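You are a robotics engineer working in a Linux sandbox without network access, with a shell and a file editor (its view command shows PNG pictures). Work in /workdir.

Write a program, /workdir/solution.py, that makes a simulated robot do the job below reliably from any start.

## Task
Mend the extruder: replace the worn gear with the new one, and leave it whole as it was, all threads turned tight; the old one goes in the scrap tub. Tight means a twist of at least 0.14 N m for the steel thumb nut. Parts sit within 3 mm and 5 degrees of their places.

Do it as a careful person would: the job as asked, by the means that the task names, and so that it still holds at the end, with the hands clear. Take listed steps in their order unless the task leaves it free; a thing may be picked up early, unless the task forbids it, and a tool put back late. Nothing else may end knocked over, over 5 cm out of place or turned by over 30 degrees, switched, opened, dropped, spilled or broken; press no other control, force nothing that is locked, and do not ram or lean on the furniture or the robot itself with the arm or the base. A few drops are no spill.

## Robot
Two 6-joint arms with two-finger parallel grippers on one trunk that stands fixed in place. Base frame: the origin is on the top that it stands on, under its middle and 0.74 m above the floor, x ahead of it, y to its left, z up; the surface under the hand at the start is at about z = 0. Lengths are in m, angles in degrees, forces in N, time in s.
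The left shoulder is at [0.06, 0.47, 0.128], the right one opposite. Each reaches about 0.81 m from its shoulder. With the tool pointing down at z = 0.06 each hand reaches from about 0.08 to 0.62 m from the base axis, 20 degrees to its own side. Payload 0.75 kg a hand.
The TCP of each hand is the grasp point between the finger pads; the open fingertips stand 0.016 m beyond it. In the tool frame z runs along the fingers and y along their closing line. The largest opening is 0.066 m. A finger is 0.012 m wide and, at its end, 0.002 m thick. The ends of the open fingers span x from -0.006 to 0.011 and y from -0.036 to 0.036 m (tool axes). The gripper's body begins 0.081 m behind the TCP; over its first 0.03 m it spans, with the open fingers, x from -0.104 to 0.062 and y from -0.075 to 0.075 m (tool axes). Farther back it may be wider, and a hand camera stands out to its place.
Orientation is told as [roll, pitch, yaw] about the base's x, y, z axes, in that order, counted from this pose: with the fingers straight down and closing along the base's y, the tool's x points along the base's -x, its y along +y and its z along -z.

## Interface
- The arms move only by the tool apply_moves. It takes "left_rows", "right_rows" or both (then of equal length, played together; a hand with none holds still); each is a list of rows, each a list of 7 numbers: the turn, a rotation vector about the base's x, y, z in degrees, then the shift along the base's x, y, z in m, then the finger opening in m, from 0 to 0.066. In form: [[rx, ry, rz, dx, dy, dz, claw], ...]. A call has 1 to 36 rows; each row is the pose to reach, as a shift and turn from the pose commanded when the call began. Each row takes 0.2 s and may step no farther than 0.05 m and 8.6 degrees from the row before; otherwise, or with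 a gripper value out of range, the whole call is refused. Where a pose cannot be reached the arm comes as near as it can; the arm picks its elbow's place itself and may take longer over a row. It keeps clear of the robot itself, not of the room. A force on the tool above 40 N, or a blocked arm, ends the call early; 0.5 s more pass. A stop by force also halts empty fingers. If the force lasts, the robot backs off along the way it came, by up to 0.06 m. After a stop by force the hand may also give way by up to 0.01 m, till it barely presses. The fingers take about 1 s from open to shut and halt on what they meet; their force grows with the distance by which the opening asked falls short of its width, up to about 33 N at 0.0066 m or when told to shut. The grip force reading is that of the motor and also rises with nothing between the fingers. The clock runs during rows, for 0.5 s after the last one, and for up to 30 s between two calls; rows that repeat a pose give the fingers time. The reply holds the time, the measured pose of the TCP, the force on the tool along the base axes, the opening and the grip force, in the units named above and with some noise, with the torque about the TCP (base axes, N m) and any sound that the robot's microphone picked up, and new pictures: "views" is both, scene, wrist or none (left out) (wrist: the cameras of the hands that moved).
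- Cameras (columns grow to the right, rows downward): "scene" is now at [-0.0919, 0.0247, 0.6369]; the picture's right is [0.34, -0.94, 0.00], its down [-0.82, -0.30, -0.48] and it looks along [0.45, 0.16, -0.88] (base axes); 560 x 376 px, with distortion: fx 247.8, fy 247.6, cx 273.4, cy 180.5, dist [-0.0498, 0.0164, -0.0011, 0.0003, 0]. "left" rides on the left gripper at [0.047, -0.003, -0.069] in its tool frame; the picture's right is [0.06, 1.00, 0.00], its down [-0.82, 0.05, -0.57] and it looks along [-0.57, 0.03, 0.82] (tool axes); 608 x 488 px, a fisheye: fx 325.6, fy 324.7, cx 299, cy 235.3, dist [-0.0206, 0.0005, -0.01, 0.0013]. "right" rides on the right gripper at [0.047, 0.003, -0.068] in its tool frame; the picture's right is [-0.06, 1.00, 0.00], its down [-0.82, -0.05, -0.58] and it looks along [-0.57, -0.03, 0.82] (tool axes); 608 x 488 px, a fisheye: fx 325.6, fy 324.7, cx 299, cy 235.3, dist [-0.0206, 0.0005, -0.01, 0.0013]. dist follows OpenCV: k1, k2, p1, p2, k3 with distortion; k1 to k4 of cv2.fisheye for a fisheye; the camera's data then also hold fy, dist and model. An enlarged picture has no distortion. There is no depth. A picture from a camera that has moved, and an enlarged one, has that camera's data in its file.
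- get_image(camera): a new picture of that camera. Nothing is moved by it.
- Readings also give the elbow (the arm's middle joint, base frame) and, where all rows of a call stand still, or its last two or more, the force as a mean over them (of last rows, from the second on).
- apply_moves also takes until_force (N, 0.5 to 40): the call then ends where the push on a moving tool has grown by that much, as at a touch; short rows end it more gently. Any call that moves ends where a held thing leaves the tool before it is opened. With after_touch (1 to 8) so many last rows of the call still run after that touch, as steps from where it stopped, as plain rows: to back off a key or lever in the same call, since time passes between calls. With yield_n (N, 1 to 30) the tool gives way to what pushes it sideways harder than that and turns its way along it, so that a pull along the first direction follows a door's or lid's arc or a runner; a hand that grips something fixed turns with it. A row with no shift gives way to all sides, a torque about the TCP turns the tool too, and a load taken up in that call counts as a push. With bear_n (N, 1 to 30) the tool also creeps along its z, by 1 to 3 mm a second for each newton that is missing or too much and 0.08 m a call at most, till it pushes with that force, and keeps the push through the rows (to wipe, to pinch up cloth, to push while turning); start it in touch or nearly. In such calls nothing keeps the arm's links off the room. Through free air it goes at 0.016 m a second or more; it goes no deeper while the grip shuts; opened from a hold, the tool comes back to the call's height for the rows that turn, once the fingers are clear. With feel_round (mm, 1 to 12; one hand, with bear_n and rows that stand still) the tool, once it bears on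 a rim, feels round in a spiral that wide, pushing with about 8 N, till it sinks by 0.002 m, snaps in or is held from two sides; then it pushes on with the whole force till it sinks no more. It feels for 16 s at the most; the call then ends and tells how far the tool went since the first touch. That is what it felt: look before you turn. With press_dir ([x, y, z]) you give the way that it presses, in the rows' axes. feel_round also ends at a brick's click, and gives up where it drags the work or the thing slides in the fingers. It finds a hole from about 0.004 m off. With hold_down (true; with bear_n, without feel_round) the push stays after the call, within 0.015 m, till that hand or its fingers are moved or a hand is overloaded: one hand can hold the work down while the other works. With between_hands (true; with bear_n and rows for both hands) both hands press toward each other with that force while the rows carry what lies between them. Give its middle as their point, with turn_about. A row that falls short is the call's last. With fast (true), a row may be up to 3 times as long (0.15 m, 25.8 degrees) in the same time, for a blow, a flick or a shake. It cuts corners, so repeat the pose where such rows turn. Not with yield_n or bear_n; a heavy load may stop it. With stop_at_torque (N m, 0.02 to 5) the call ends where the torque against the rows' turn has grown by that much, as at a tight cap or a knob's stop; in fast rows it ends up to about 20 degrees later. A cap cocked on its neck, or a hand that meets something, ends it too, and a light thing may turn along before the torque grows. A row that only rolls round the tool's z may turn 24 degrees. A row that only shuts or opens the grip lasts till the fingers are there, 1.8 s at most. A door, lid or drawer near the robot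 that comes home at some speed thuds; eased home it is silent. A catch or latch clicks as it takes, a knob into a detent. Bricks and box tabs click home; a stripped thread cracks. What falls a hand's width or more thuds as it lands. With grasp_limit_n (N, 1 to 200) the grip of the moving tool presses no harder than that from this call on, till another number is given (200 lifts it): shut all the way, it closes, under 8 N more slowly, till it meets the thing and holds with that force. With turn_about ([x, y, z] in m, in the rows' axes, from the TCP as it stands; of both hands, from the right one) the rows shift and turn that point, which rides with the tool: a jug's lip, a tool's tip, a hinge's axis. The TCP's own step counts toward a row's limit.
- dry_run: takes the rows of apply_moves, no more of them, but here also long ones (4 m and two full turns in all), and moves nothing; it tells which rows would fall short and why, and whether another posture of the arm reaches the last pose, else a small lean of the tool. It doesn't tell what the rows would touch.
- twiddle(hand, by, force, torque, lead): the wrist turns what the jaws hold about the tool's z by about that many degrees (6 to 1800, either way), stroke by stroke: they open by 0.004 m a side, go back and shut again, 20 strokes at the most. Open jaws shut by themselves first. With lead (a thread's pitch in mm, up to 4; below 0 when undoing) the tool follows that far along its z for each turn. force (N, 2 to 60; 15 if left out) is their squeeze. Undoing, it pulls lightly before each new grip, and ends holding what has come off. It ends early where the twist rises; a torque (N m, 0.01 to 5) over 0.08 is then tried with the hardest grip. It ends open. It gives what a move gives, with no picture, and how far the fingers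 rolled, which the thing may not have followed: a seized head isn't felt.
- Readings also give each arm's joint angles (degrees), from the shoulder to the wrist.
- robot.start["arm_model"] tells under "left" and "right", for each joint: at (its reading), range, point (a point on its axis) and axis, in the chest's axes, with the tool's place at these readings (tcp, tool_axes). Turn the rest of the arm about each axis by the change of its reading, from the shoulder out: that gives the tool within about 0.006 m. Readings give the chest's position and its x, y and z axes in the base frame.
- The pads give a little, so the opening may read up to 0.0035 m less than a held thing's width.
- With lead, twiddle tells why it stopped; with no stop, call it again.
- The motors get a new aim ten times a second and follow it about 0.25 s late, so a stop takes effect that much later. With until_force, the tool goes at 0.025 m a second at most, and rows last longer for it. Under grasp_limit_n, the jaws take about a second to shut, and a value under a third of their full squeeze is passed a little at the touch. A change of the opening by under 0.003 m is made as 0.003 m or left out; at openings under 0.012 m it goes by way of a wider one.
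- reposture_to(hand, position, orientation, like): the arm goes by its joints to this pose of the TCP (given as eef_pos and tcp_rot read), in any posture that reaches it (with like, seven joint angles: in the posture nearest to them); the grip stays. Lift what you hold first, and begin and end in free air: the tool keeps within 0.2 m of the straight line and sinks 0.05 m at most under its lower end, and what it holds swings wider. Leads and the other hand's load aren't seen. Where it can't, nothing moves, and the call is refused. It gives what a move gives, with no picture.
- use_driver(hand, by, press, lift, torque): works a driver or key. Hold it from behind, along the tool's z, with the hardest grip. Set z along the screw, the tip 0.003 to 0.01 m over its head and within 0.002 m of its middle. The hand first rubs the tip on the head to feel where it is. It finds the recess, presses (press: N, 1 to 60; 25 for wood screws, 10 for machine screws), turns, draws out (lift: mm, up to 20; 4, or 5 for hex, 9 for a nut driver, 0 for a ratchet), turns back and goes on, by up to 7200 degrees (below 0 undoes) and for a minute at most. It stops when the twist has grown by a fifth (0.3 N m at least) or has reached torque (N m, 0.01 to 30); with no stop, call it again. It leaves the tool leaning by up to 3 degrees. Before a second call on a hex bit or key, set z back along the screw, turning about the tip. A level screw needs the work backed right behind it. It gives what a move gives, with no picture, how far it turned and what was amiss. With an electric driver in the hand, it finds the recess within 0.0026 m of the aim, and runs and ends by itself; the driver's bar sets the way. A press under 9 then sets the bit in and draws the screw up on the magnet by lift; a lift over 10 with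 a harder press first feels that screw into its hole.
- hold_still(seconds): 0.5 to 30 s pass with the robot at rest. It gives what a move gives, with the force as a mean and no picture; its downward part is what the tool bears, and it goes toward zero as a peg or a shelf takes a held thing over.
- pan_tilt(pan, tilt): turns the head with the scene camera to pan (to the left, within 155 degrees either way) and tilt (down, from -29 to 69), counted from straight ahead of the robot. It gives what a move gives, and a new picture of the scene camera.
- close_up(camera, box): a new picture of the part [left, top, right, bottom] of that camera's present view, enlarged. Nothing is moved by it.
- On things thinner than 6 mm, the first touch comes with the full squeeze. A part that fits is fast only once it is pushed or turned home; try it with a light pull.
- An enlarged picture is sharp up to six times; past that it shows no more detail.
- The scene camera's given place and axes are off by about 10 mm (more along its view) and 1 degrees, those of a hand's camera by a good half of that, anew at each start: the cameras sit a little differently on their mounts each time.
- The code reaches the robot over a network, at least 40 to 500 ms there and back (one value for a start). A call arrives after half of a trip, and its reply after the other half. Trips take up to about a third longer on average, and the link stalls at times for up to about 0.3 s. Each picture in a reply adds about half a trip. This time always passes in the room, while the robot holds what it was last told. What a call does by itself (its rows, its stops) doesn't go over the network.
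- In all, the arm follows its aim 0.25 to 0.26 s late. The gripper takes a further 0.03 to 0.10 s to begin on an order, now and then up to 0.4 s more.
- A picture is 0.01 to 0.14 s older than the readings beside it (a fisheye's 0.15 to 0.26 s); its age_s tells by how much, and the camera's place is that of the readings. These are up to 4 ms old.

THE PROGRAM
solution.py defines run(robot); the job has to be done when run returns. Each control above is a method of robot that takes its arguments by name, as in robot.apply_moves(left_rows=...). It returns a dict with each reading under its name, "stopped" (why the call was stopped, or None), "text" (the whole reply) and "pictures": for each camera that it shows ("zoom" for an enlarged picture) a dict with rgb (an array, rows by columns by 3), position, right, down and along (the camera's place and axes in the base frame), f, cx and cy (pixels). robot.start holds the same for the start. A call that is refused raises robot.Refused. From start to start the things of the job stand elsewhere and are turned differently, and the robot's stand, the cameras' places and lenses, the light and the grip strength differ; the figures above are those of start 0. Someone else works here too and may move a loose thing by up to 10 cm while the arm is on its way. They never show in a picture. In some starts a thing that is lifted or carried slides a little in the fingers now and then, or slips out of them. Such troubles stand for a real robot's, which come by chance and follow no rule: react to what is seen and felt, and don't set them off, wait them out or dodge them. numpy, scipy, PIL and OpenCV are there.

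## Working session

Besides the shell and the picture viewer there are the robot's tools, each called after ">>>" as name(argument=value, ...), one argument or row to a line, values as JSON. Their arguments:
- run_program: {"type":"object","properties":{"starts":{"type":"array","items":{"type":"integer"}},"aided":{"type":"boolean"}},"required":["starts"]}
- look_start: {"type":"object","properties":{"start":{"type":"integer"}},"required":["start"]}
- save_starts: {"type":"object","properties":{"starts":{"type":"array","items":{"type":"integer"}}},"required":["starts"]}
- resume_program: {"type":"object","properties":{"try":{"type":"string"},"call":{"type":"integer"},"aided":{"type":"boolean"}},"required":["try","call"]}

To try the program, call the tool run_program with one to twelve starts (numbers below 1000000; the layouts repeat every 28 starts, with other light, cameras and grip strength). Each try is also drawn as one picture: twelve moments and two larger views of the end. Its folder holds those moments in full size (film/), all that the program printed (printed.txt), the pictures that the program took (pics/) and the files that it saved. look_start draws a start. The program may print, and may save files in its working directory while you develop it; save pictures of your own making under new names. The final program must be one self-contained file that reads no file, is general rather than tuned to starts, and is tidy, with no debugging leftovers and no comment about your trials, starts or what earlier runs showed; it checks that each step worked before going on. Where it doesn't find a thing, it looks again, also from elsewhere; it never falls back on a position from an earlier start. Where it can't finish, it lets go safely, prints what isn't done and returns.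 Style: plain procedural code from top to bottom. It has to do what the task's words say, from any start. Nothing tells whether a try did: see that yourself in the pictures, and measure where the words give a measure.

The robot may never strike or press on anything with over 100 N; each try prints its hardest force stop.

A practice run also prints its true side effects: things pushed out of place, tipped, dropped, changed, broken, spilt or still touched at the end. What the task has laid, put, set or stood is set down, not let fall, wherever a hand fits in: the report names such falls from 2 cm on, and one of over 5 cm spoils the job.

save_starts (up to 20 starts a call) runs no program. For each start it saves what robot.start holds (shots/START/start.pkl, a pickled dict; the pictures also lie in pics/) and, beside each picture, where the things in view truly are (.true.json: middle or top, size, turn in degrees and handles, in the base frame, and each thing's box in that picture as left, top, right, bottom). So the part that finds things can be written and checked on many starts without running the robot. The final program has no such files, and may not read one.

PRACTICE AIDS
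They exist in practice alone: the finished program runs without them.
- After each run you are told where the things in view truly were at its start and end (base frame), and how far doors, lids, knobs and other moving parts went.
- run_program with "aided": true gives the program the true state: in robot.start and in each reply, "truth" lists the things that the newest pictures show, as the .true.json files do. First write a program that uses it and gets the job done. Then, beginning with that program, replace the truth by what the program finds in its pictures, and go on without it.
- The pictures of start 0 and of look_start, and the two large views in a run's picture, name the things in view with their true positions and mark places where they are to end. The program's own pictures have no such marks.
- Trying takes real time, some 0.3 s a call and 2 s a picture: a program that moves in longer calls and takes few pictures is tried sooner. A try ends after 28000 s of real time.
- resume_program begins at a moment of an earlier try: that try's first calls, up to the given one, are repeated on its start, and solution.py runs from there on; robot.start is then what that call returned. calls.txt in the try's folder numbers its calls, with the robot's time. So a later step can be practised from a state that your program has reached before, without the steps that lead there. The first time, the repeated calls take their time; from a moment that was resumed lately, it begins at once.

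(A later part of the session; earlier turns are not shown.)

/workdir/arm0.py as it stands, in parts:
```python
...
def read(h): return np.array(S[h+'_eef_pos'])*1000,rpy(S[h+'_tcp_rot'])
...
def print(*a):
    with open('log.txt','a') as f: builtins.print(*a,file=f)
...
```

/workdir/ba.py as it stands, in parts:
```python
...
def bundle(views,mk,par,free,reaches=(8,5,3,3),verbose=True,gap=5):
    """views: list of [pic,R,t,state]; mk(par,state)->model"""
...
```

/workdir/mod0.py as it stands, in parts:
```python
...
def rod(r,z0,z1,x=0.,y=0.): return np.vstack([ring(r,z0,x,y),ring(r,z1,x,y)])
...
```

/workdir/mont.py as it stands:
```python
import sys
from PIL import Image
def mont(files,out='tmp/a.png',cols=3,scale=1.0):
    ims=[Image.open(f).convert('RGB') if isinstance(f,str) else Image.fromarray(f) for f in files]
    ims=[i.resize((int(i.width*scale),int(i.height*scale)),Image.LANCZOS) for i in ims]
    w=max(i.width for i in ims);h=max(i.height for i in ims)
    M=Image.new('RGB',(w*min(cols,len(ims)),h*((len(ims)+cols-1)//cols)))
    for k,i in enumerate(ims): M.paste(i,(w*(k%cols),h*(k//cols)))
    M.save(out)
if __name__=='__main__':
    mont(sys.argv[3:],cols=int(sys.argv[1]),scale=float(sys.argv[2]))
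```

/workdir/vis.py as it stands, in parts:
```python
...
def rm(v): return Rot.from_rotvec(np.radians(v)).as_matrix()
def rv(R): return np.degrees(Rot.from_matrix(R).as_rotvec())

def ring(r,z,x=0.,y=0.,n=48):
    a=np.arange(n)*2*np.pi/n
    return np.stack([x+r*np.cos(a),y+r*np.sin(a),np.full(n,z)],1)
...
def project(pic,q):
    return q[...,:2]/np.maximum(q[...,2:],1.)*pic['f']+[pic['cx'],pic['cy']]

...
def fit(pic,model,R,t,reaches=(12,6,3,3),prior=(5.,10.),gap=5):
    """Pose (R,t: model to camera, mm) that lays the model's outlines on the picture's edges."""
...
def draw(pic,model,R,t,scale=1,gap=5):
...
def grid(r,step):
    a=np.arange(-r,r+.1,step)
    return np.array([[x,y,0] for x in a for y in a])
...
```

```bash
cd /workdir && cat mod0.py && cat arm0.py && cat main.py
```

```text
def slab(hx,hy,r,z0,z1,c=0.,x=0.,y=0.):
    return np.vstack([rounded(hx-k,hy-k,max(r-k,.01),z,x,y) for k,z in((c,z1),(0,z1-c),(0,z0+c),(c,z0))])
def rod(r,z0,z1,x=0.,y=0.): return np.vstack([ring(r,z0,x,y),ring(r,z1,x,y)])
def machine(nuts=(-1,1),bridge=True,gear=True):
    m=[]
    for s in nuts:
        m+=[('any',ring(3.3,107.1,0,s*54),False),('any',ring(8.67,107.1,0,s*54),True),(None,rod(9,95,107,0,s*54),True)]
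    m+=[(None,rod(2.5,85,106,0,s*54),True) for s in(-1,1)]
    if bridge: m+=[('any',ring(2.93,95,0,-7.66),False),('orange',slab(12,64,0,85,95),True)]
    if gear: m+=[(None,rod(24,58,66,0,-7.66),True),(None,rod(8,66,84,0,-7.66),True)]
    m+=[(None,rod(7,48,85,0,s*54),True) for s in(-1,1)]
    m+=[(None,slab(5,40,0,48,57,0,25,-14),True)]
    m+=[('blue',slab(30.08,63.95,5.5,42.3,48.3,.8),True),('plate',slab(45.2,80.3,5.6,1.2,5.2,.8),True)]
    return m

def finger_tips(w):
    V=np.array([[8.39,0,16],[-1.38,-.16,15.68],[8.39,1.57,16],[-16.45,4.08,-25],[12.42,11.17,-5]])
    return [('finger',(V+[0,w/2,0])*[1,s,1],False) for s in(-1,1)]
def finger_bodies(w):
    tip=np.array([[8.39,0,16],[-1.38,-.16,15.68],[8.39,1.57,16],[-25,6.5,-48],[16.3,20.3,-25],[15,4,-25]])
    root=np.array([[-25,6.5,-48],[20,6,-25],[22,20,-22],[22,70,-22],[-25,70,-48]])
    return [(V+[0,w/2,0])*[1,s,1] for s in(-1,1) for V in(tip,root)]
import pickle,time
from PIL import Image
DOWN=np.diag([-1.,1.,-1.])
S={};ARM={}
def rpy(r): return Rot.from_euler('xyz',r,degrees=True).as_matrix()@DOWN
def upd(r):
    S.update({k:v for k,v in r.items() if k!='pictures'})
    return r
def read(h): return np.array(S[h+'_eef_pos'])*1000,rpy(S[h+'_tcp_rot'])
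def cam_of(p): return np.array(p['position'])*1000,np.array([p['right'],p['down'],p['along']]).T
def setup(robot):
    upd(robot.start)
    for h in('left','right'):
        p,R=read(h);c,C=cam_of(robot.start['pictures'][h])
        ARM[h]=dict(model=robot.start['arm_model'][h],cam_p=R.T@(c-p),cam_R=R.T@C,dp=np.zeros(3),dR=np.eye(3),width=66.)
        ARM[h]['nom_p']=ARM[h]['cam_p'].copy()
def jacobian(h):
    """TCP turn (degrees) and shift (mm) for a degree of each of the six joints."""
    m=ARM[h]['model'];R=np.eye(3);t=np.zeros(3);axes=[]
    for i in(0,1,3,4,5,6):
        a=R@m['axis'][i];p=R@m['point'][i]+t
        axes.append((a,p))
        T=rm(a*(S[h+'_joint angles'][i]-m['at'][i]))
        R=T@R;t=T@(t-p)+p
    tcp=R@m['tcp']+t
    return np.array([np.r_[a,np.cross(a,tcp-p)*1000*np.pi/180] for a,p in axes]).T
def send(robot,h,steps,width=None,**kw):
    if width is not None: ARM[h]['width']=width
    rows=[[float(x) for x in(*s[:3],*(np.array(s[3:])/1000),ARM[h]['width']/1000)] for s in steps]
    r=upd(robot.apply_moves(**{h+'_rows':rows},**kw))
    if r['stopped']: print('STOPPED',r['stopped'],brief(r))
    a=ARM[h]
    if 'cp' in a:
        e=np.array(steps[-1]);a['cp']=a['cp']+e[3:];a['cR']=rm(e[:3])@a['cR']
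    return r
def line(a,b,mm=25,deg=8):
    a,b=np.array(a,float),np.array(b,float)
    n=int(max(1,np.ceil(np.linalg.norm((b-a)[3:])/mm),np.ceil(np.linalg.norm((b-a)[:3])/deg)))
    return [a+(b-a)*(i+1)/n for i in range(n)]
Z6=np.zeros(6)
def true(h):
    p,R=read(h);return p+ARM[h]['dp'],ARM[h]['dR']@R
def error(h,p,R):
    p0,R0=true(h);return np.r_[rv(R@R0.T),np.array(p)-p0]
def go(robot,h,p,R,width=None,**kw): return send(robot,h,line(Z6,error(h,p,R)),width,**kw)
def cycle(robot,h,e,lift=8,amp=(.6,.6,1.,1.5,1.5,2.)):
    J=jacobian(h)
    dq=np.linalg.solve(J,[0,0,0,0,0,-1.])
    s=np.where(abs(dq)>.01,np.sign(dq),1)
    s[[0,3,5]]=1
    back=J@(-s*np.array(amp))+[0,0,0,0,0,lift]
    up=np.array([0,0,0,0,0,lift+4.])
    steps=line(Z6,e*0+up)+line(up,e+back)+[e+back]+[e+back*k for k in(.7,.4,.2,.08,0)]
    return send(robot,h,steps)
def show(h,tag=''):
    print(tag,S['clock'],np.round(true(h)[0],1),np.round(rv(true(h)[1]@rpy([0,0,S[h+'_tcp_rot'][2]]).T),1),'F',S[h+'_ft_force'],'M',S[h+'_moment'],'w',S[h+'_width'],S[h+'_gripper_force'])
def keep(n,p):
    Image.fromarray(p['rgb']).save(n+'.png')
    pickle.dump(({k:v for k,v in p.items() if k!='float'},dict(S),{h:dict(a) for h,a in ARM.items()}),open(n+'.pkl','wb'))
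def view(h):
    p,R=true(h);C=R@ARM[h]['cam_R'];c=p+R@ARM[h]['cam_p']
    return C.T,-C.T@c
def snap(robot,h,box): 
    return upd(robot.close_up(camera=h,box=box))['pictures']['zoom']
def sight(robot,h,model,first=False,box=(140,40,460,340),name=None):
    pic=snap(robot,h,list(box))
    if first: calibrate(h,pic)
    mask_fingers(h,pic)
    R,t=view(h)
    if first:
        t=search(pic,model,R,t,grid(36,2));R,t,*q=fit(pic,model,R,t,(20,14,10))
    R,t,*q=fit(pic,model,R,t)
    C,c=R.T,-R.T@t
    Rt=C@ARM[h]['cam_R'].T;pt=c-Rt@ARM[h]['cam_p']
    p,Rr=read(h)
    ARM[h]['dp']=pt-p;ARM[h]['dR']=Rt@Rr.T
    pic['pose']=(R,t);pic['q']=q
    if name: keep(name,pic)
    return pic
def find_machine(robot):
    pic=robot.start['pictures']['scene']
    for t in robot.start['truth']:
        if t['name']=='gear bridge': o=np.array(t['centre'])*[1000,1000,0]
    for h in ARM: ARM[h]['dp']=-o
    return o

import builtins
np.set_printoptions(suppress=True,linewidth=200)
def print(*a):
    with open('log.txt','a') as f: builtins.print(*a,file=f)
def calibrate(h,pic):
    a=ARM[h];m=finger_tips(S[h+'_width']*1000)
    R=a['cam_R'].T;t=-R@a['cam_p']
    t=search(pic,m,R,t,cube(10,1))
    R,t,*q=fit(pic,m,R,t,(12,8,5,3,3),prior=(.7,10))
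    print('cal',np.round(q,2),np.round(rv(R.T@a['cam_R'].T),2),np.round(-R.T@t-a['cam_p'],2))
    a['cam_R'],a['cam_p']=R.T,-R.T@t
def mask_fingers(h,pic):
    a=ARM[h];m=np.zeros(pic['rgb'].shape[:2],np.uint8)
    for V in finger_bodies(S[h+'_width']*1000):
        uv=project(pic,(V-a['cam_p'])@a['cam_R'])
        cv2.fillConvexPoly(m,cv2.convexHull(np.clip(uv,-9000,9000).round().astype(np.int32)),1)
    pic['hidden']=cv2.dilate(m,np.ones((11,11)))
def settle(robot,h,p,R,M,tol=.6,n=5,name=None):
    for i in range(n):
        cycle(robot,h,error(h,p,R))
        pic=sight(robot,h,M,name=name);e=error(h,p,R)
        print('settle',np.round(e,2),np.round(pic['q'],2))
        if np.linalg.norm(e[3:5])<tol and abs(e[:3]).max()<.7: break
def lower(robot,h,z,step=1.5,**kw):
    return send(robot,h,line(Z6,[0,0,0,0,0,z-true(h)[0][2]],step),**kw)
def brief(r): return ' | '.join(l for l in r['text'].split('\n') if not l.startswith(('left_','right_','chest','head','clock','left j','right j')))

def sync(robot,h,p=None,R=None):
    a=ARM[h]
    if p is None: p,R=read(h)
    else: p,R=np.array(p)-a['dp'],a['dR'].T@R
    r=upd(robot.reposture_to(hand=h,position=[float(x) for x in p/1000],orientation=[float(x) for x in Rot.from_matrix(R@DOWN).as_euler('xyz',degrees=True)],like=S[h+'_joint angles']))
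    a['cp'],a['cR']=p,R
    return r
def lag(h):
    p,R=read(h);return np.r_[rv(ARM[h]['cR']@R.T),ARM[h]['cp']-p]
def roll_rows(h,deg,rise=0,step=23):
    ax=-ARM[h]['cR'][:,2];n=int(np.ceil(abs(deg)/step))
    return [np.r_[ax*deg*(i+1)/n,0,0,rise*(i+1)/n] for i in range(n)]
def show(h,tag=''):
    print(tag,S['clock'],np.round(true(h)[0],1),np.round(true(h)[1][:2,2]*57.3,1),'lag',np.round(lag(h),1),'F',S[h+'_ft_force'],'M',S[h+'_moment'],'w',S[h+'_width'],S[h+'_gripper_force'],'q6',S[h+'_joint angles'][6])
def go(robot,h,p,R,width=None,**kw):
    a=ARM[h]
    if 'cp' not in a: return send(robot,h,line(Z6,error(h,p,R)),width,**kw)
    return send(robot,h,line(Z6,np.r_[rv(a['dR'].T@R@a['cR'].T),np.array(p)-a['dp']-a['cp']]),width,**kw)
def nut_model(): return [('any',ring(3.3,0),False),('any',ring(8.67,0),True)]
def nut_height(pic,s,z0=107):
    R,t=pic['pose'];best=None
    for z in np.arange(z0-1,z0+5,1.):
        r=fit(pic,nut_model(),R,t+R@[0,54*s,z],(6,3,3),prior=(.5,3),gap=3)
        if best is None or r[2]>best[2]: best=r
    return R.T@(best[1]-t),best[3]
def send2(robot,h,steps,widths,**kw):
    rows=[[float(x) for x in(*s[:3],*(np.array(s[3:])/1000),w/1000)] for s,w in zip(steps,widths)]
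    r=upd(robot.apply_moves(**{h+'_rows':rows},**kw));a=ARM[h];a['width']=widths[-1]
    if r['stopped']: print('STOPPED',r['stopped'],brief(r))
    e=np.array(steps[-1]);a['cp']=a['cp']+e[3:];a['cR']=rm(e[:3])@a['cR']
    return r
def cycle(robot,h,e,lift=16,amp=(.7,.6,1.,1.5,1.5,2.)):
    J=jacobian(h)
    dq=np.linalg.solve(J,[0,0,0,0,0,-1.])
    s=np.where(abs(dq)>.01,np.sign(dq),1)
    s[[0,3,5]]=1
    back=J@(-s*np.array(amp))+[0,0,0,0,0,lift]
    up=np.array([0,0,0,0,0,lift+4.])
    steps=line(Z6,up)+line(up,e+back)+[e+back]+[e+back*k for k in(.7,.45,.28,.16,.07,0)]
    return send(robot,h,steps)
def q6(h): return S[h+'_joint angles'][6]
def truths(n): return [(t['centre'],t['yaw'],t['tilt']) for t in S['truth'] if n in t['name'] and 'centre' in t]
def undo(robot,h,s,M):
    Y=rpy([0,0,90])
    go(robot,h,[0,54*s,138],Y,30)
    settle(robot,h,[0,54*s,128],Y,M,tol=1)
    lower(robot,h,115,2);z=107
    for i in range(25):
        st=roll_rows(h,q6(h)-165);send(robot,h,st,26)
        e=np.array([0,54*s,z+7.5])-true(h)[0];show(h,f'open{i}')
        send(robot,h,[np.r_[0,0,0,e*.6]]*2)
        st=[Z6]+roll_rows(h,330,.73);send(robot,h,st,0);z+=.73
        show(h,f'turn{i}');print(z,truths('nut'))
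        if z>114:
            z0=true(h)[0][2];lower(robot,h,z0+12,3);show(h,'pull')
            if true(h)[0][2]>z0+4: break
            send(robot,h,line(Z6,[0,0,0,0,0,-12],4))
        send(robot,h,[Z6],26)
    send(robot,h,line(Z6,[0,0,0,0,0,15],4));send(robot,h,roll_rows(h,q6(h)))
    sight(robot,h,machine(()),name=f'held{s}');keep(f'heldz{s}',snap(robot,h,[240,150,360,270]))
def put(robot,h,x,y,z,yaw=90,w=30):
    Y=rpy([0,0,yaw]);p=true(h)[0]
    go(robot,h,[p[0],p[1],150],rpy([0,0,90]));go(robot,h,[x,y,150],Y);go(robot,h,[x,y,z+25],Y);show(h,'put')
    send(robot,h,line(Z6,[0,0,0,0,0,-15],5));show(h,'put')
    for i in range(8):
        z0=true(h)[0][2];send(robot,h,line(Z6,[0,0,0,0,0,-4],1.4));show(h,'put')
        if z0-true(h)[0][2]<1.5: break
    send(robot,h,[Z6],w);show(h,'put');send(robot,h,line(Z6,[0,0,0,0,0,30],8))
    keep(f'put{x}_{y}',snap(robot,h,[200,100,400,300]))
    go(robot,h,[x,y,150],Y)
def run(robot):
    upd(robot.start);ARM.update(pickle.load(open('/workdir/runs/011_start7/arm.pkl','rb')));h='right'
    Y=rpy([0,0,90]);M=machine((),False)
    ARM[h]['cp'],ARM[h]['cR']=read(h)
    send(robot,h,line(Z6,[0,0,0,0,-60,70]));send(robot,h,roll_rows(h,q6(h)))
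    sync(robot,h,[0,-30,190],Y);show(h)
    for d in ([-100,30,0],[-150,30,0],[-130,30,100],[-100,30,-150]):
        print(d,robot.dry_run(right_rows=[[0,0,0,*[x/1000 for x in d],.03]])['text'])
    go(robot,h,[0,-8,130],Y,28);sight(robot,h,M,True)
    settle(robot,h,[0,-8.75,115],Y,M,name='bear')
    lower(robot,h,94,2);show(h,'low');sight(robot,h,M);show(h,'low');send(robot,h,[Z6]*2,0);show(h,'grip')
    for i in range(5):
        send(robot,h,line(Z6,[0,0,0,0,0,8],3));show(h,'lift');print(truths('bearing'))
    keep('bheld',snap(robot,h,[240,150,360,270]))
    put(robot,h,-60,-210,18)
    go(robot,h,[0,-8,150],Y,28)
    settle(robot,h,[0,-8.75,115],Y,M,name='gear');keep('gearz',snap(robot,h,[220,100,380,260]))
    lower(robot,h,84,2);show(h,'low');sight(robot,h,M);show(h,'low');send(robot,h,[Z6]*2,0);show(h,'grip')
    for i in range(9):
        send(robot,h,line(Z6,[0,0,0,0,0,8],3));show(h,'lift');print(truths('worn'))
    keep('gheld',snap(robot,h,[190,90,410,310]))
    put(robot,h,60,-130,36)
    M=machine((),False,False);k=0
    for p,ob in (([0,-8,125],[0,0,90]),([0,-60,125],[0,0,90]),([20,0,130],[0,0,0])):
        go(robot,h,np.array(p)+[0,0,20],rpy(ob),50);go(robot,h,p,rpy(ob));send(robot,h,[Z6]*2)
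        sight(robot,h,M,name=f'v{k}');k+=1
    go(robot,h,[0,-100,150],Y);go(robot,h,[-68,-276,150],Y);k=0
    for p,ob in (([-68,-276,70],[0,0,90]),([-68,-276,50],[0,0,90]),([-68,-276,60],[0,0,135]),([-68,-276,60],[0,-35,135])):
        go(robot,h,p,rpy(ob),50);send(robot,h,[Z6]*2);show(h)
        keep(f'n{k}',snap(robot,h,[200,90,400,290]));k+=1
    go(robot,h,[-68,-276,60],Y,28)
    pickle.dump(ARM,open('arm.pkl','wb'))
```

```bash
cd /workdir && ls runs/012_start7 && cat runs/012_start7/log.txt | cut -c1-260 | head -120; tail -5 runs/012_start7/calls.txt | cut -c1-200
```

```text
arm.pkl
bear.pkl
bear.png
bheld.pkl
bheld.png
calls.txt
film
film.png
gear.pkl
gear.png
gearz.pkl
gearz.png
gheld.pkl
gheld.png
log.txt
n0.pkl
n0.png
n1.pkl
n1.png
n2.pkl
n2.png
n3.pkl
n3.png
pics
printed.txt
put-60_-210.pkl
put-60_-210.png
put60_-130.pkl
put60_-130.png
solution.py
v0.pkl
v0.png
v1.pkl
v1.png
v2.pkl
v2.png
 379.4 [  0.1 -28.9 177.8] [ 0.1 -1.9] lag [ 1.9  0.2 -0.  -0.1 -1.1 12.2] F [2.3, 14.7, 3.3] M [-0.21, -0.08, 0.0] w 0.0504 0.0 q6 -6.9
[-100, 30, 0] right hand would fall short: row 1 (row 1: the arm would meet the robot's body; short by 0.041 m and 0.0 degrees; no clear posture reaches the last pose from here)
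[-150, 30, 0] right hand would fall short: row 1 (row 1: the arm would meet the robot's body; short by 0.081 m and 0.0 degrees; no clear posture reaches the last pose from here)
[-130, 30, 100] right hand would fall short: row 1 (row 1: the arm would meet the robot's body; short by 0.061 m and 0.0 degrees; no clear posture reaches the last pose from here)
[-100, 30, -150] right hand would fall short: row 1 (row 1: the arm would meet the robot's body; short by 0.097 m and 0.0 degrees; no clear posture reaches the last pose from here)
cal [122.     0.54   0.21] [ 0.05 -0.03  0.13] [-0.02  0.14  0.21]
settle [-0.05  0.21 -0.28 -0.16 -0.18  0.66] [202.     0.93   0.25]
low 389.8 [-0.2 -9.1 93.6] [ 0.2 -0. ] lag [ 0.4  0.3 -0.2 -1.4  1.4  2.8] F [0.2, 3.3, 4.1] M [-0.21, -0.09, 0.09] w 0.0283 0.0 q6 -6.4
low 389.8 [-0.1 -8.9 93.5] [0.3 0. ] lag [ 0.4  0.3 -0.2 -1.4  1.4  2.8] F [0.2, 3.3, 4.1] M [-0.21, -0.09, 0.09] w 0.0283 0.0 q6 -6.4
grip 391.9 [-0.7 -8.9 93. ] [0.2 0. ] lag [ 0.4  0.2 -0.1 -0.8  1.4  3.3] F [0.3, -0.1, 5.7] M [-0.26, -0.05, 0.05] w 0.0145 32.7 q6 -6.4
lift 393.4 [-0.5 -9.2 95.4] [ 0.1 -0.3] lag [ 0.7  0.1 -0.1 -1.   1.7  8.9] F [0.2, -4.6, -4.5] M [0.26, -0.11, 0.0] w 0.0145 32.8 q6 -6.5
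[([0.095, -0.028, 0.082], -90.0, 1)]
lift 394.9 [ -0.5  -9.1 100. ] [-0.  -0.6] lag [ 1.   0.  -0.1 -1.   1.6 12.3] F [0.2, 0.4, -5.2] M [0.34, -0.06, 0.0] w 0.0145 33.2 q6 -6.5
[([0.095, -0.028, 0.087], -90.0, 1)]
lift 396.4 [ -0.6  -9.  103.9] [-0.1 -1. ] lag [ 1.4 -0.1  0.  -0.9  1.5 16.4] F [0.3, 5.3, -8.3] M [0.33, -0.01, -0.01] w 0.0145 32.9 q6 -6.5
[([0.095, -0.028, 0.091], -90.0, 1)]
lift 397.9 [ -0.5 -11.  110.4] [-0.2 -1.8] lag [ 2.3 -0.1 -0.1 -1.   3.5 17.9] F [0.3, 2.4, -6.4] M [0.25, -0.06, -0.02] w 0.0145 33.4 q6 -6.5
[([0.095, -0.03, 0.097], -90.0, 2)]
lift 399.4 [ -0.9 -11.3 117.4] [-0.2 -1.9] lag [ 2.4 -0.1 -0.1 -0.6  3.8 18.9] F [0.3, 2.2, -6.3] M [0.22, -0.06, 0.03] w 0.0145 32.9 q6 -6.5
[([0.095, -0.031, 0.104], -90.0, 2)]
put 405.8 [ -59.  -210.8   43.5] [ 0.2 -0.1] lag [ 0.1  0.1  0.1 -1.   0.8 -0.5] F [0.3, 1.0, 5.0] M [-0.14, -0.09, 0.02] w 0.0145 32.8 q6 3.9
put 407.2 [ -59.1 -210.6   27.9] [ 0.2 -0.1] lag [ 0.1  0.1  0.1 -0.9  0.6  0.1] F [-0.1, 1.4, 5.2] M [-0.21, -0.06, 0.06] w 0.0145 33.0 q6 3.8
put 408.7 [ -59.1 -210.7   24.3] [0.1 0. ] lag [ 0.   0.   0.1 -0.9  0.7 -0.3] F [0.7, 1.3, 4.4] M [-0.22, -0.08, 0.04] w 0.0145 33.3 q6 3.8
put 410.2 [ -59.3 -210.5   20.1] [ 0.2 -0.1] lag [ 0.1  0.1  0.1 -0.7  0.5 -0.1] F [-0.8, 2.1, 5.9] M [-0.22, -0.1, 0.11] w 0.0145 33.5 q6 3.7
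put 411.7 [ -59.1 -210.3   17.1] [0.1 0. ] lag [ 0.   0.   0.1 -0.9  0.3 -1.1] F [0.9, -0.5, 12.6] M [-0.28, -0.02, 0.03] w 0.0145 33.1 q6 3.7
put 413.2 [ -59.2 -209.6   15.9] [0.1 0.3] lag [-0.3  0.   0.  -0.8 -0.4 -3.9] F [1.5, -4.3, 25.9] M [-0.47, -0.1, -0.09] w 0.0145 33.5 q6 3.7
put 415.3 [ -59.4 -210.    16. ] [-0.   0.1] lag [-0.1 -0.1 -0.1 -0.6 -0.  -4. ] F [-1.1, -1.4, -2.2] M [0.23, -0.05, 0.03] w 0.0294 0.2 q6 3.4
settle [-0.51  0.45 -0.16 -1.82 -2.67 -5.71] [204.     0.89   0.36]
settle [ 0.21 -0.12 -0.11 -0.87  0.31 -0.45] [237.     0.91   0.36]
settle [ 0.1  -0.01  0.26  0.48  0.18  1.45] [205.     0.94   0.26]
low 437.5 [-0.7 -8.1 85.2] [-0.  0.] lag [ 0.6  0.1  0.1 -1.4  0.6  1.7] F [0.5, 1.9, 4.6] M [-0.23, -0.07, 0.07] w 0.0294 0.0 q6 -6.0
low 437.5 [-0.6 -8.1 85.4] [ 0.1 -0. ] lag [ 0.6  0.1  0.1 -1.4  0.6  1.7] F [0.5, 1.9, 4.6] M [-0.23, -0.07, 0.07] w 0.0294 0.0 q6 -6.0
grip 439.6 [-0.5 -8.3 84.8] [-0.1  0.1] lag [ 0.5 -0.1  0.3 -1.5  0.8  2.3] F [0.7, 1.2, 7.1] M [-0.26, -0.11, 0.05] w 0.0145 33.2 q6 -6.0
lift 441.0 [-0.5 -8.5 86.2] [-0.1 -0.1] lag [ 0.7 -0.1  0.3 -1.5  1.   8.9] F [0.0, -3.0, -4.4] M [0.38, -0.1, 0.03] w 0.0145 32.9 q6 -6.0
[([0.095, -0.028, 0.063], -91.0, 0)]
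lift 442.5 [-0.2 -8.5 90.4] [-0.2 -0.5] lag [ 1.1 -0.1  0.3 -1.8  1.  12.7] F [0.9, 2.7, -6.3] M [0.44, -0.1, 0.01] w 0.0145 32.7 q6 -6.0
[([0.095, -0.028, 0.068], -91.0, 0)]
lift 444.0 [-0.4 -8.3 95.3] [-0.2 -1. ] lag [ 1.6 -0.1  0.3 -1.6  0.8 15.8] F [1.6, 6.7, -7.2] M [0.38, -0.08, 0.01] w 0.0145 33.3 q6 -6.0
[([0.095, -0.028, 0.073], -91.0, 0)]
lift 445.5 [ -0.6  -8.2 101.2] [-0.2 -1.2] lag [ 1.8 -0.1  0.3 -1.4  0.7 17.9] F [1.9, 8.8, -7.2] M [0.36, -0.09, 0.04] w 0.0145 32.9 q6 -6.0
[([0.095, -0.028, 0.079], -91.0, 0)]
lift 447.0 [ -0.8  -8.2 108.5] [-0.3 -1.3] lag [ 1.9 -0.2  0.3 -1.2  0.7 18.6] F [0.8, 7.9, -8.5] M [0.39, -0.11, 0.04] w 0.0145 32.7 q6 -6.0
[([0.095, -0.028, 0.086], -91.0, 0)]
lift 448.5 [ -0.7  -8.2 116.2] [-0.3 -1.4] lag [ 2.  -0.2  0.2 -1.3  0.7 18.9] F [0.7, 7.0, -9.6] M [0.39, -0.12, -0.01] w 0.0145 33.2 q6 -6.0
[([0.095, -0.028, 0.094], -91.0, 0)]
lift 449.9 [ -0.6  -8.2 124.4] [-0.3 -1.5] lag [ 2.1 -0.2  0.2 -1.4  0.7 18.7] F [1.0, 6.3, -8.4] M [0.38, -0.08, 0.04] w 0.0145 31.9 q6 -6.0
[([0.095, -0.028, 0.102], -91.0, 0)]
lift 451.5 [ -0.9 -11.  131.9] [-0.4 -2. ] lag [ 2.6 -0.3  0.2 -1.1  3.5 19.2] F [-1.0, 2.0, -7.1] M [0.23, -0.15, 0.04] w 0.0145 33.2 q6 -6.0
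[([0.095, -0.031, 0.109], -91.0, 0)]
lift 453.0 [ -0.8 -10.  140.8] [-0.4 -1.8] lag [ 2.4 -0.3  0.1 -1.2  2.5 18.3] F [0.4, 1.4, -6.3] M [0.24, -0.07, 0.01] w 0.0145 33.5 q6 -6.0
[([0.095, -0.03, 0.118], -91.0, 0)]
put 458.7 [  58.3 -130.2   60.5] [ 0.1 -0.1] lag [ 0.2  0.  -0.3  1.7  0.2  0.5] F [0.9, 1.2, 3.8] M [-0.21, -0.06, 0.04] w 0.0145 32.8 q6 -18.6
put 460.2 [  58.1 -129.8   45.7] [ 0.2 -0. ] lag [ 0.1  0.1 -0.3  1.9 -0.2  0.3] F [-0.6, -0.1, 6.0] M [-0.27, -0.27, 0.03] w 0.0145 33.1 q6 -18.7
put 461.6 [  58.2 -130.    41.3] [ 0.1 -0.1] lag [ 0.2  0.  -0.3  1.8 -0.   0.7] F [0.8, 1.9, 4.2] M [-0.3, -0.01, 0.07] w 0.0145 32.9 q6 -18.7
put 463.1 [  58.4 -130.3   37.7] [ 0.1 -0.1] lag [ 0.2  0.  -0.3  1.6  0.3  0.3] F [-0.9, 2.3, 6.5] M [-0.29, -0.35, 0.01] w 0.0145 33.2 q6 -18.8
put 464.6 [  58.3 -129.6   37. ] [0.2 0.2] lag [-0.1  0.1 -0.2  1.7 -0.4 -3. ] F [-1.5, -1.7, 16.8] M [-0.4, -0.07, 0.07] w 0.0145 32.5 q6 -18.8
put 466.7 [  58.3 -129.5   37.1] [0.2 0.2] lag [-0.1  0.1 -0.2  1.7 -0.5 -3.1] F [1.1, 3.2, 1.0] M [-0.13, 0.01, 0.03] w 0.0306 0.0 q6 -18.7
 495.8 [ -66.8 -276.8   70.2] [ 0.1 -0.1] lag [ 0.1  0.1  0.1 -1.2  0.8 -0.2] F [-0.2, 0.6, 3.9] M [-0.22, 0.0, 0.01] w 0.0506 0.0 q6 8.3
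 498.9 [ -67.  -277.    49.9] [ 0.1 -0.1] lag [ 0.1  0.1  0.  -1.   1.   0.1] F [0.9, 1.0, 4.4] M [-0.22, -0.09, 0.05] w 0.0506 0.1 q6 8.3
 503.1 [ -67.1 -280.9   55.9] [ 0.3 -1.1] lag [ 1.1  0.2  0.  -0.9  4.9  4.1] F [2.0, -3.0, -3.5] M [-0.02, -0.01, 0.04] w 0.0506 0.1 q6 -36.6
 507.1 [ -67.7 -277.    58.9] [-18.1  17.9] lag [ 6.   6.1 -0.  -0.3  1.   1.1] F [1.6, 3.3, 1.4] M [-0.19, 0.0, 0.13] w 0.0506 0.0 q6 -83.7
270 503.4 s close_up
271 505.9 s apply_moves
272 507.1 s apply_moves
273 507.5 s close_up
274 510.5 s apply_moves
```

```bash
cd /workdir && R=runs/012_start7; python3 mont.py 4 0.66 $R/bear.png $R/bheld.png $R/gear.png $R/gearz.png $R/gheld.png $R/put60_-130.png $R/v0.png $R/v1.png $R/n0.png $R/n1.png $R/n2.png $R/n3.png
```

```text
(no output)
```

View /workdir/tmp/a.png

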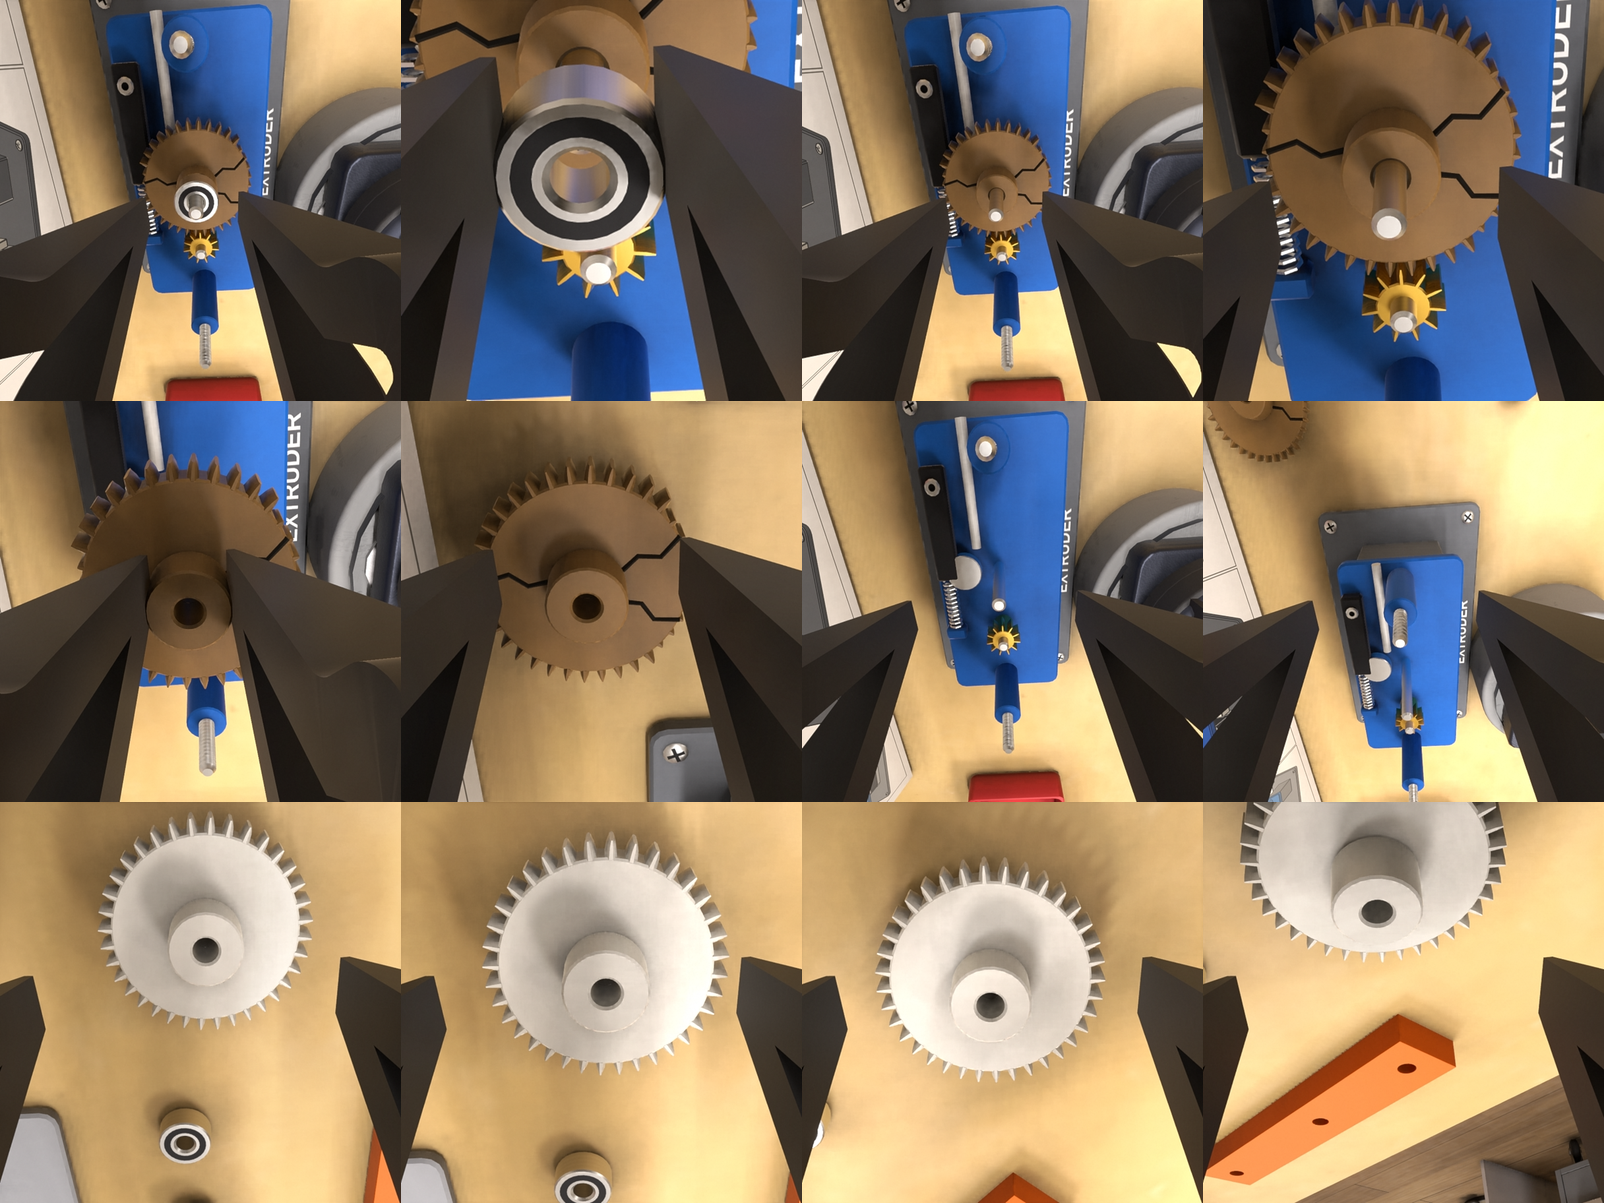

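View /workdir/runs/012_start7/film.png

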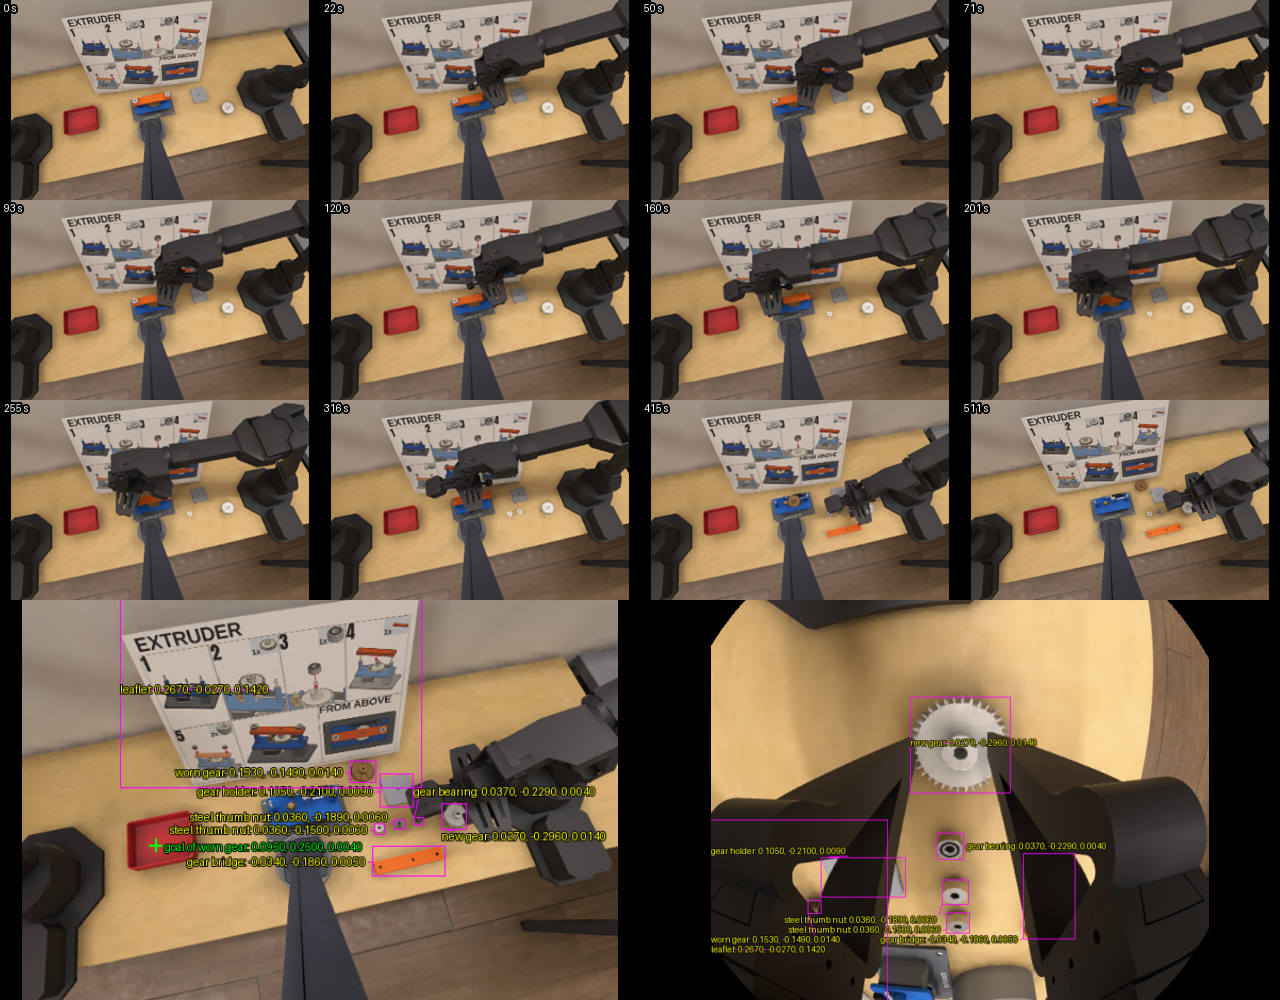

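```bash
cd /workdir && cat ba.py t4.py build.sh mont.py; cat shots/7/pics/*scene*.true.json | python3 -c "
import json,sys
d=json.load(sys.stdin)
for t in (d if isinstance(d,list) else d.get('things',d)): print(t)"
```

```text
import numpy as np
from vis import *
from scipy.optimize import least_squares
from scipy.sparse import lil_matrix
def bundle(views,mk,par,free,reaches=(8,5,3,3),verbose=True,gap=5):
    """views: list of [pic,R,t,state]; mk(par,state)->model"""
    for reach in reaches:
        rowsJ=[];es=[];Ws=[];ks=[]
        H=np.zeros((len(free)+6*len(views),)*2);b=np.zeros(len(H))
        data=[]
        for vi,(pic,R,t,st) in enumerate(views):
            m=mk(par,st)
            dm=[mk({**par,n:par[n]+1e-3},st) for n in free]
            for k,kind,P,N,p,ij,u in outline_points(pic,m,R,t,gap):
                if not len(p): continue
                off,sc=find_edges(pic,kind,p,N,reach)
                q=P@R.T+t
                g=np.column_stack([N,-(N*q[:,:2]).sum(1)/q[:,2]])*pic['f']/q[:,2:]
                J=np.zeros((len(p),len(H)))
                for a,d in enumerate(dm):
                    D=(d[k][1]-m[k][1])/1e-3
                    J[:,a]=(((D[ij[:,0]]*(1-u)+D[ij[:,1]]*u)@R.T)*g).sum(1)
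                o=len(free)+6*vi
                J[:,o:o+6]=np.hstack([np.cross(P@R.T,g)*np.pi/180,g])
                rowsJ.append(J);es.append(off);Ws.append(ramp(sc,6,25))
        J=np.vstack(rowsJ);e0=np.concatenate(es);W=np.concatenate(Ws);d=np.zeros(len(H))
        for it in range(8):
            e=e0-J@d;c=max(.6,reach*.6*.7**it);w=W/(1+(e/c)**2)**2/c**2
            H=J.T@(J*w[:,None])+np.eye(len(H))*.3
            d=np.linalg.solve(H,J.T@(w*e0))
        for a,n in enumerate(free): par[n]+=d[a]
        for vi,v in enumerate(views):
            o=len(free)+6*vi
            v[1]=rm(d[o:o+3])@v[1];v[2]=v[2]+d[o+3:o+6]
        good=(W>.3)&(abs(e)<1.5)
    sd=np.sqrt(np.diag(np.linalg.inv(H)))
    if verbose:
        print('good',good.mean().round(2),'rms',np.sqrt((e[good]**2).mean()).round(3))
        print('  '.join(f'{n}={par[n]:.2f}({sd[a]:.2f})' for a,n in enumerate(free)))
    return par
import pickle
from ba import *
from mont import mont
exec(open('mod0.py').read())
par=dict(pr=6,pz=85,sr=2.5,sz=106,sc=1.5,sz1=104.5,ny=54,hy=-7.66,az=93,ar=2.5,ac=1.6,bz=83,bo=7,bi1=5.4,bi2=4,gz=66,gr=20,py=19.5,pnz=70,pnr=1.7)
def mk(p,st):
    m=[]
    for s in(-1,1):
        y=s*p['ny']
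        m+=[('any',ring(p['sc'],p['sz'],0,y),False)]
        m+=[('any',np.vstack([ring(p['sc'],p['sz'],0,y),ring(p['sr'],p['sz1'],0,y),ring(p['sr'],p['pz'],0,y)]),True)]
    y=p['hy']
    m+=[('any',ring(p['ac'],p['az'],0,y),False),(None,rod(2.5,p['bz'],p['az'],0,y),True)]
    m+=[('any',ring(p['bi2'],p['bz'],0,y),False),('any',ring(p['bi1'],p['bz'],0,y),False),('any',ring(p['bo'],p['bz'],0,y),True)]
    m+=[('blue',rod(p['pr'],48,p['pz'],0,54*s),True) for s in(-1,1)]
    m+=[(None,rod(24,58,66,0,-7.66),True),(None,rod(8,66,84,0,-7.66),True)]
    m+=[(None,slab(5,40,0,48,57,0,25,-14),True)]
    m+=[('blue',slab(30.08,63.95,5.5,42.3,48.3,.8),True),('plate',slab(45.2,80.3,5.6,1.2,5.2,.8),True)]
    return m
views=[]
for k in range(4):
    pic,S,A=pickle.load(open(f'runs/011_start7/v{k}.pkl','rb'));print(pic['q'])
    views.append([pic,*pic['pose'],None])
bundle(views,mk,par,['pr','pz','sr','sz','sc','sz1','hy','az','ac','bz','bo','bi1','bi2'],(5,4,3,3,2,2),gap=3)
ims=[draw(p,mk(par,s),R,t,3,3) for p,R,t,s in views]
def crop(i,P):
    p,R,t,_=views[i];u=(project(p,R@P+t)*3).astype(int);return ims[i][max(0,u[1]-220):u[1]+220,max(0,u[0]-220):u[0]+220]
mont([crop(1,[0,-7.66,83]),crop(3,[0,-7.66,83]),crop(3,[0,-54,92]),crop(0,[0,-54,92])],cols=4)
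cat vis.py mod0.py arm0.py ${1:-main.py} > solution.py; python3 -m py_compile solution.py
import sys
from PIL import Image
def mont(files,out='tmp/a.png',cols=3,scale=1.0):
    ims=[Image.open(f).convert('RGB') if isinstance(f,str) else Image.fromarray(f) for f in files]
    ims=[i.resize((int(i.width*scale),int(i.height*scale)),Image.LANCZOS) for i in ims]
    w=max(i.width for i in ims);h=max(i.height for i in ims)
    M=Image.new('RGB',(w*min(cols,len(ims)),h*((len(ims)+cols-1)//cols)))
    for k,i in enumerate(ims): M.paste(i,(w*(k%cols),h*(k//cols)))
    M.save(out)
if __name__=='__main__':
    mont(sys.argv[3:],cols=int(sys.argv[1]),scale=float(sys.argv[2]))
{'name': 'new gear', 'centre': [0.027, -0.296, 0.014], 'size': [0.047, 0.047, 0.028], 'yaw': 119.0, 'tilt': 0, 'foot_top_z': [0.0, 0.028], 'box': [394, 191, 419, 215]}
{'name': 'gear bridge', 'centre': [0.095, -0.02, 0.09], 'size': [0.128, 0.024, 0.01], 'yaw': -90.0, 'tilt': 0, 'foot_top_z': [0.085, 0.095], 'box': [227, 173, 300, 201]}
{'name': 'steel thumb nut', 'centre': [0.095, 0.034, 0.101], 'size': [0.018, 0.018, 0.012], 'yaw': -90.0, 'tilt': 0, 'foot_top_z': [0.095, 0.107], 'box': [228, 185, 239, 195]}
{'name': 'steel thumb nut', 'centre': [0.095, -0.074, 0.101], 'size': [0.018, 0.018, 0.012], 'yaw': -90.0, 'tilt': 0, 'foot_top_z': [0.095, 0.107], 'box': [288, 173, 299, 183]}
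{'name': 'worn gear', 'centre': [0.095, -0.028, 0.062], 'size': [0.047, 0.047, 0.028], 'yaw': -90.0, 'tilt': 0, 'foot_top_z': [0.048, 0.076], 'box': [257, 190, 281, 202]}
{'name': 'scrap tub', 'top': [0.095, 0.25, 0.004], 'size': [0.11, 0.08], 'yaw': -90.0}
```

View /workdir/runs/012_start7/n1.png

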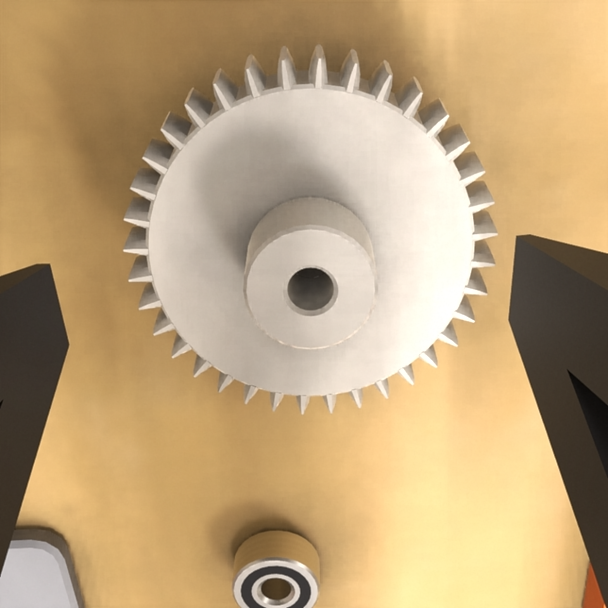

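```bash
cd /workdir && cat > t5.py <<'E'
import pickle
from ba import *
from mont import mont
exec(open('mod0.py').read())
par=dict(hr=2.9,ur=7.8,dr=20.3,dz=18,tr=23.5,tw=.7,bz=10,tz=18,rr=20.5)
NT=40
def mk(p,st):
    m=[('any',ring(p['hr'],28),False),('any',ring(p['ur'],28),False),('any',rod(8,p['dz'],27.7),True),('any',ring(p['dr'],p['dz']),True)]
    if st is not None:
      for k in range(NT):
        V=np.array([[p['rr'],s*p['tw'],z] for s in(-1,1) for z in(p['bz'],p['tz'])]+[[p['tr'],0,z] for z in(p['bz'],p['tz'])])
        m.append(('any',V@rm([0,0,st+360/NT*k]).T,False))
    return m
views=[]
for k in range(3):
    pic,S,A=pickle.load(open(f'runs/012_start7/n{k}.pkl','rb'))
    a=A['right'];p=np.array(S['right_eef_pos'])*1000+a['dp'];Rr=a['dR']@Rot.from_euler('xyz',S['right_tcp_rot'],degrees=True).as_matrix()@np.diag([-1.,1,-1])
    C=Rr@a['cam_R'];c=p+Rr@a['cam_p'];R=C.T;t=R@(np.array([-68,-276,0])-c)
    best=None
    for d in grid(6,2):
        r=fit(pic,mk(par,None),R,t+R@d,(10,6,3),prior=(1,10))
        if best is None or r[2]>best[2]: best=r
    print(best[2:],np.round(c+C@best[1],2),rv(C@best[0]).round(2))
    views.append([pic,best[0],best[1],None])
bundle(views,mk,par,['hr','ur','dr','dz'],(5,4,3,3,2,2),gap=3)
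ims=[]
for pic,R,t,_ in views:
    a=np.radians(np.arange(0,360,.25));rr=np.arange(19,26,.1)
    P=np.stack([rr[:,None]*np.cos(a),rr[:,None]*np.sin(a),np.full((len(rr),len(a)),par['dz'])],-1)
    uv=project(pic,P@R.T+t).astype('f4');im=cv2.remap(pic['rgb'],uv[...,0],uv[...,1],cv2.INTER_LINEAR);ims.append(im)
    s=im[22:32].astype(float).mean((0,2));F=np.fft.rfft(s);n=20+np.argmax(abs(F[20:]));print(n,np.degrees(-np.angle(F[n]))/n%(360/n))
mont([np.vstack(ims),np.hstack([draw(p,mk(par,s),R,t,1,3)[:420,80:530] for p,R,t,s in views])],cols=1)
E
python3 t5.py
```

```text
(238, np.float64(0.6704225352112676), 0.6929270236175454) [ -69.57 -278.21    2.83] [ 0.74 -1.14  0.03]
(271, np.float64(0.6707920792079208), 0.700392363328353) [ -69.59 -278.33    2.37] [ 0.73 -1.17 -0.05]
(240, np.float64(0.6469002695417789), 0.6534531959921144) [ -69.47 -277.57    1.37] [1.24 0.27 0.25]
good 0.82 rms 0.569
hr=3.21(0.01)  ur=7.91(0.01)  dr=21.58(0.02)  dz=16.95(0.05)
36 3.7195797010435143
36 3.4187413729742895
36 2.233098592313553
```

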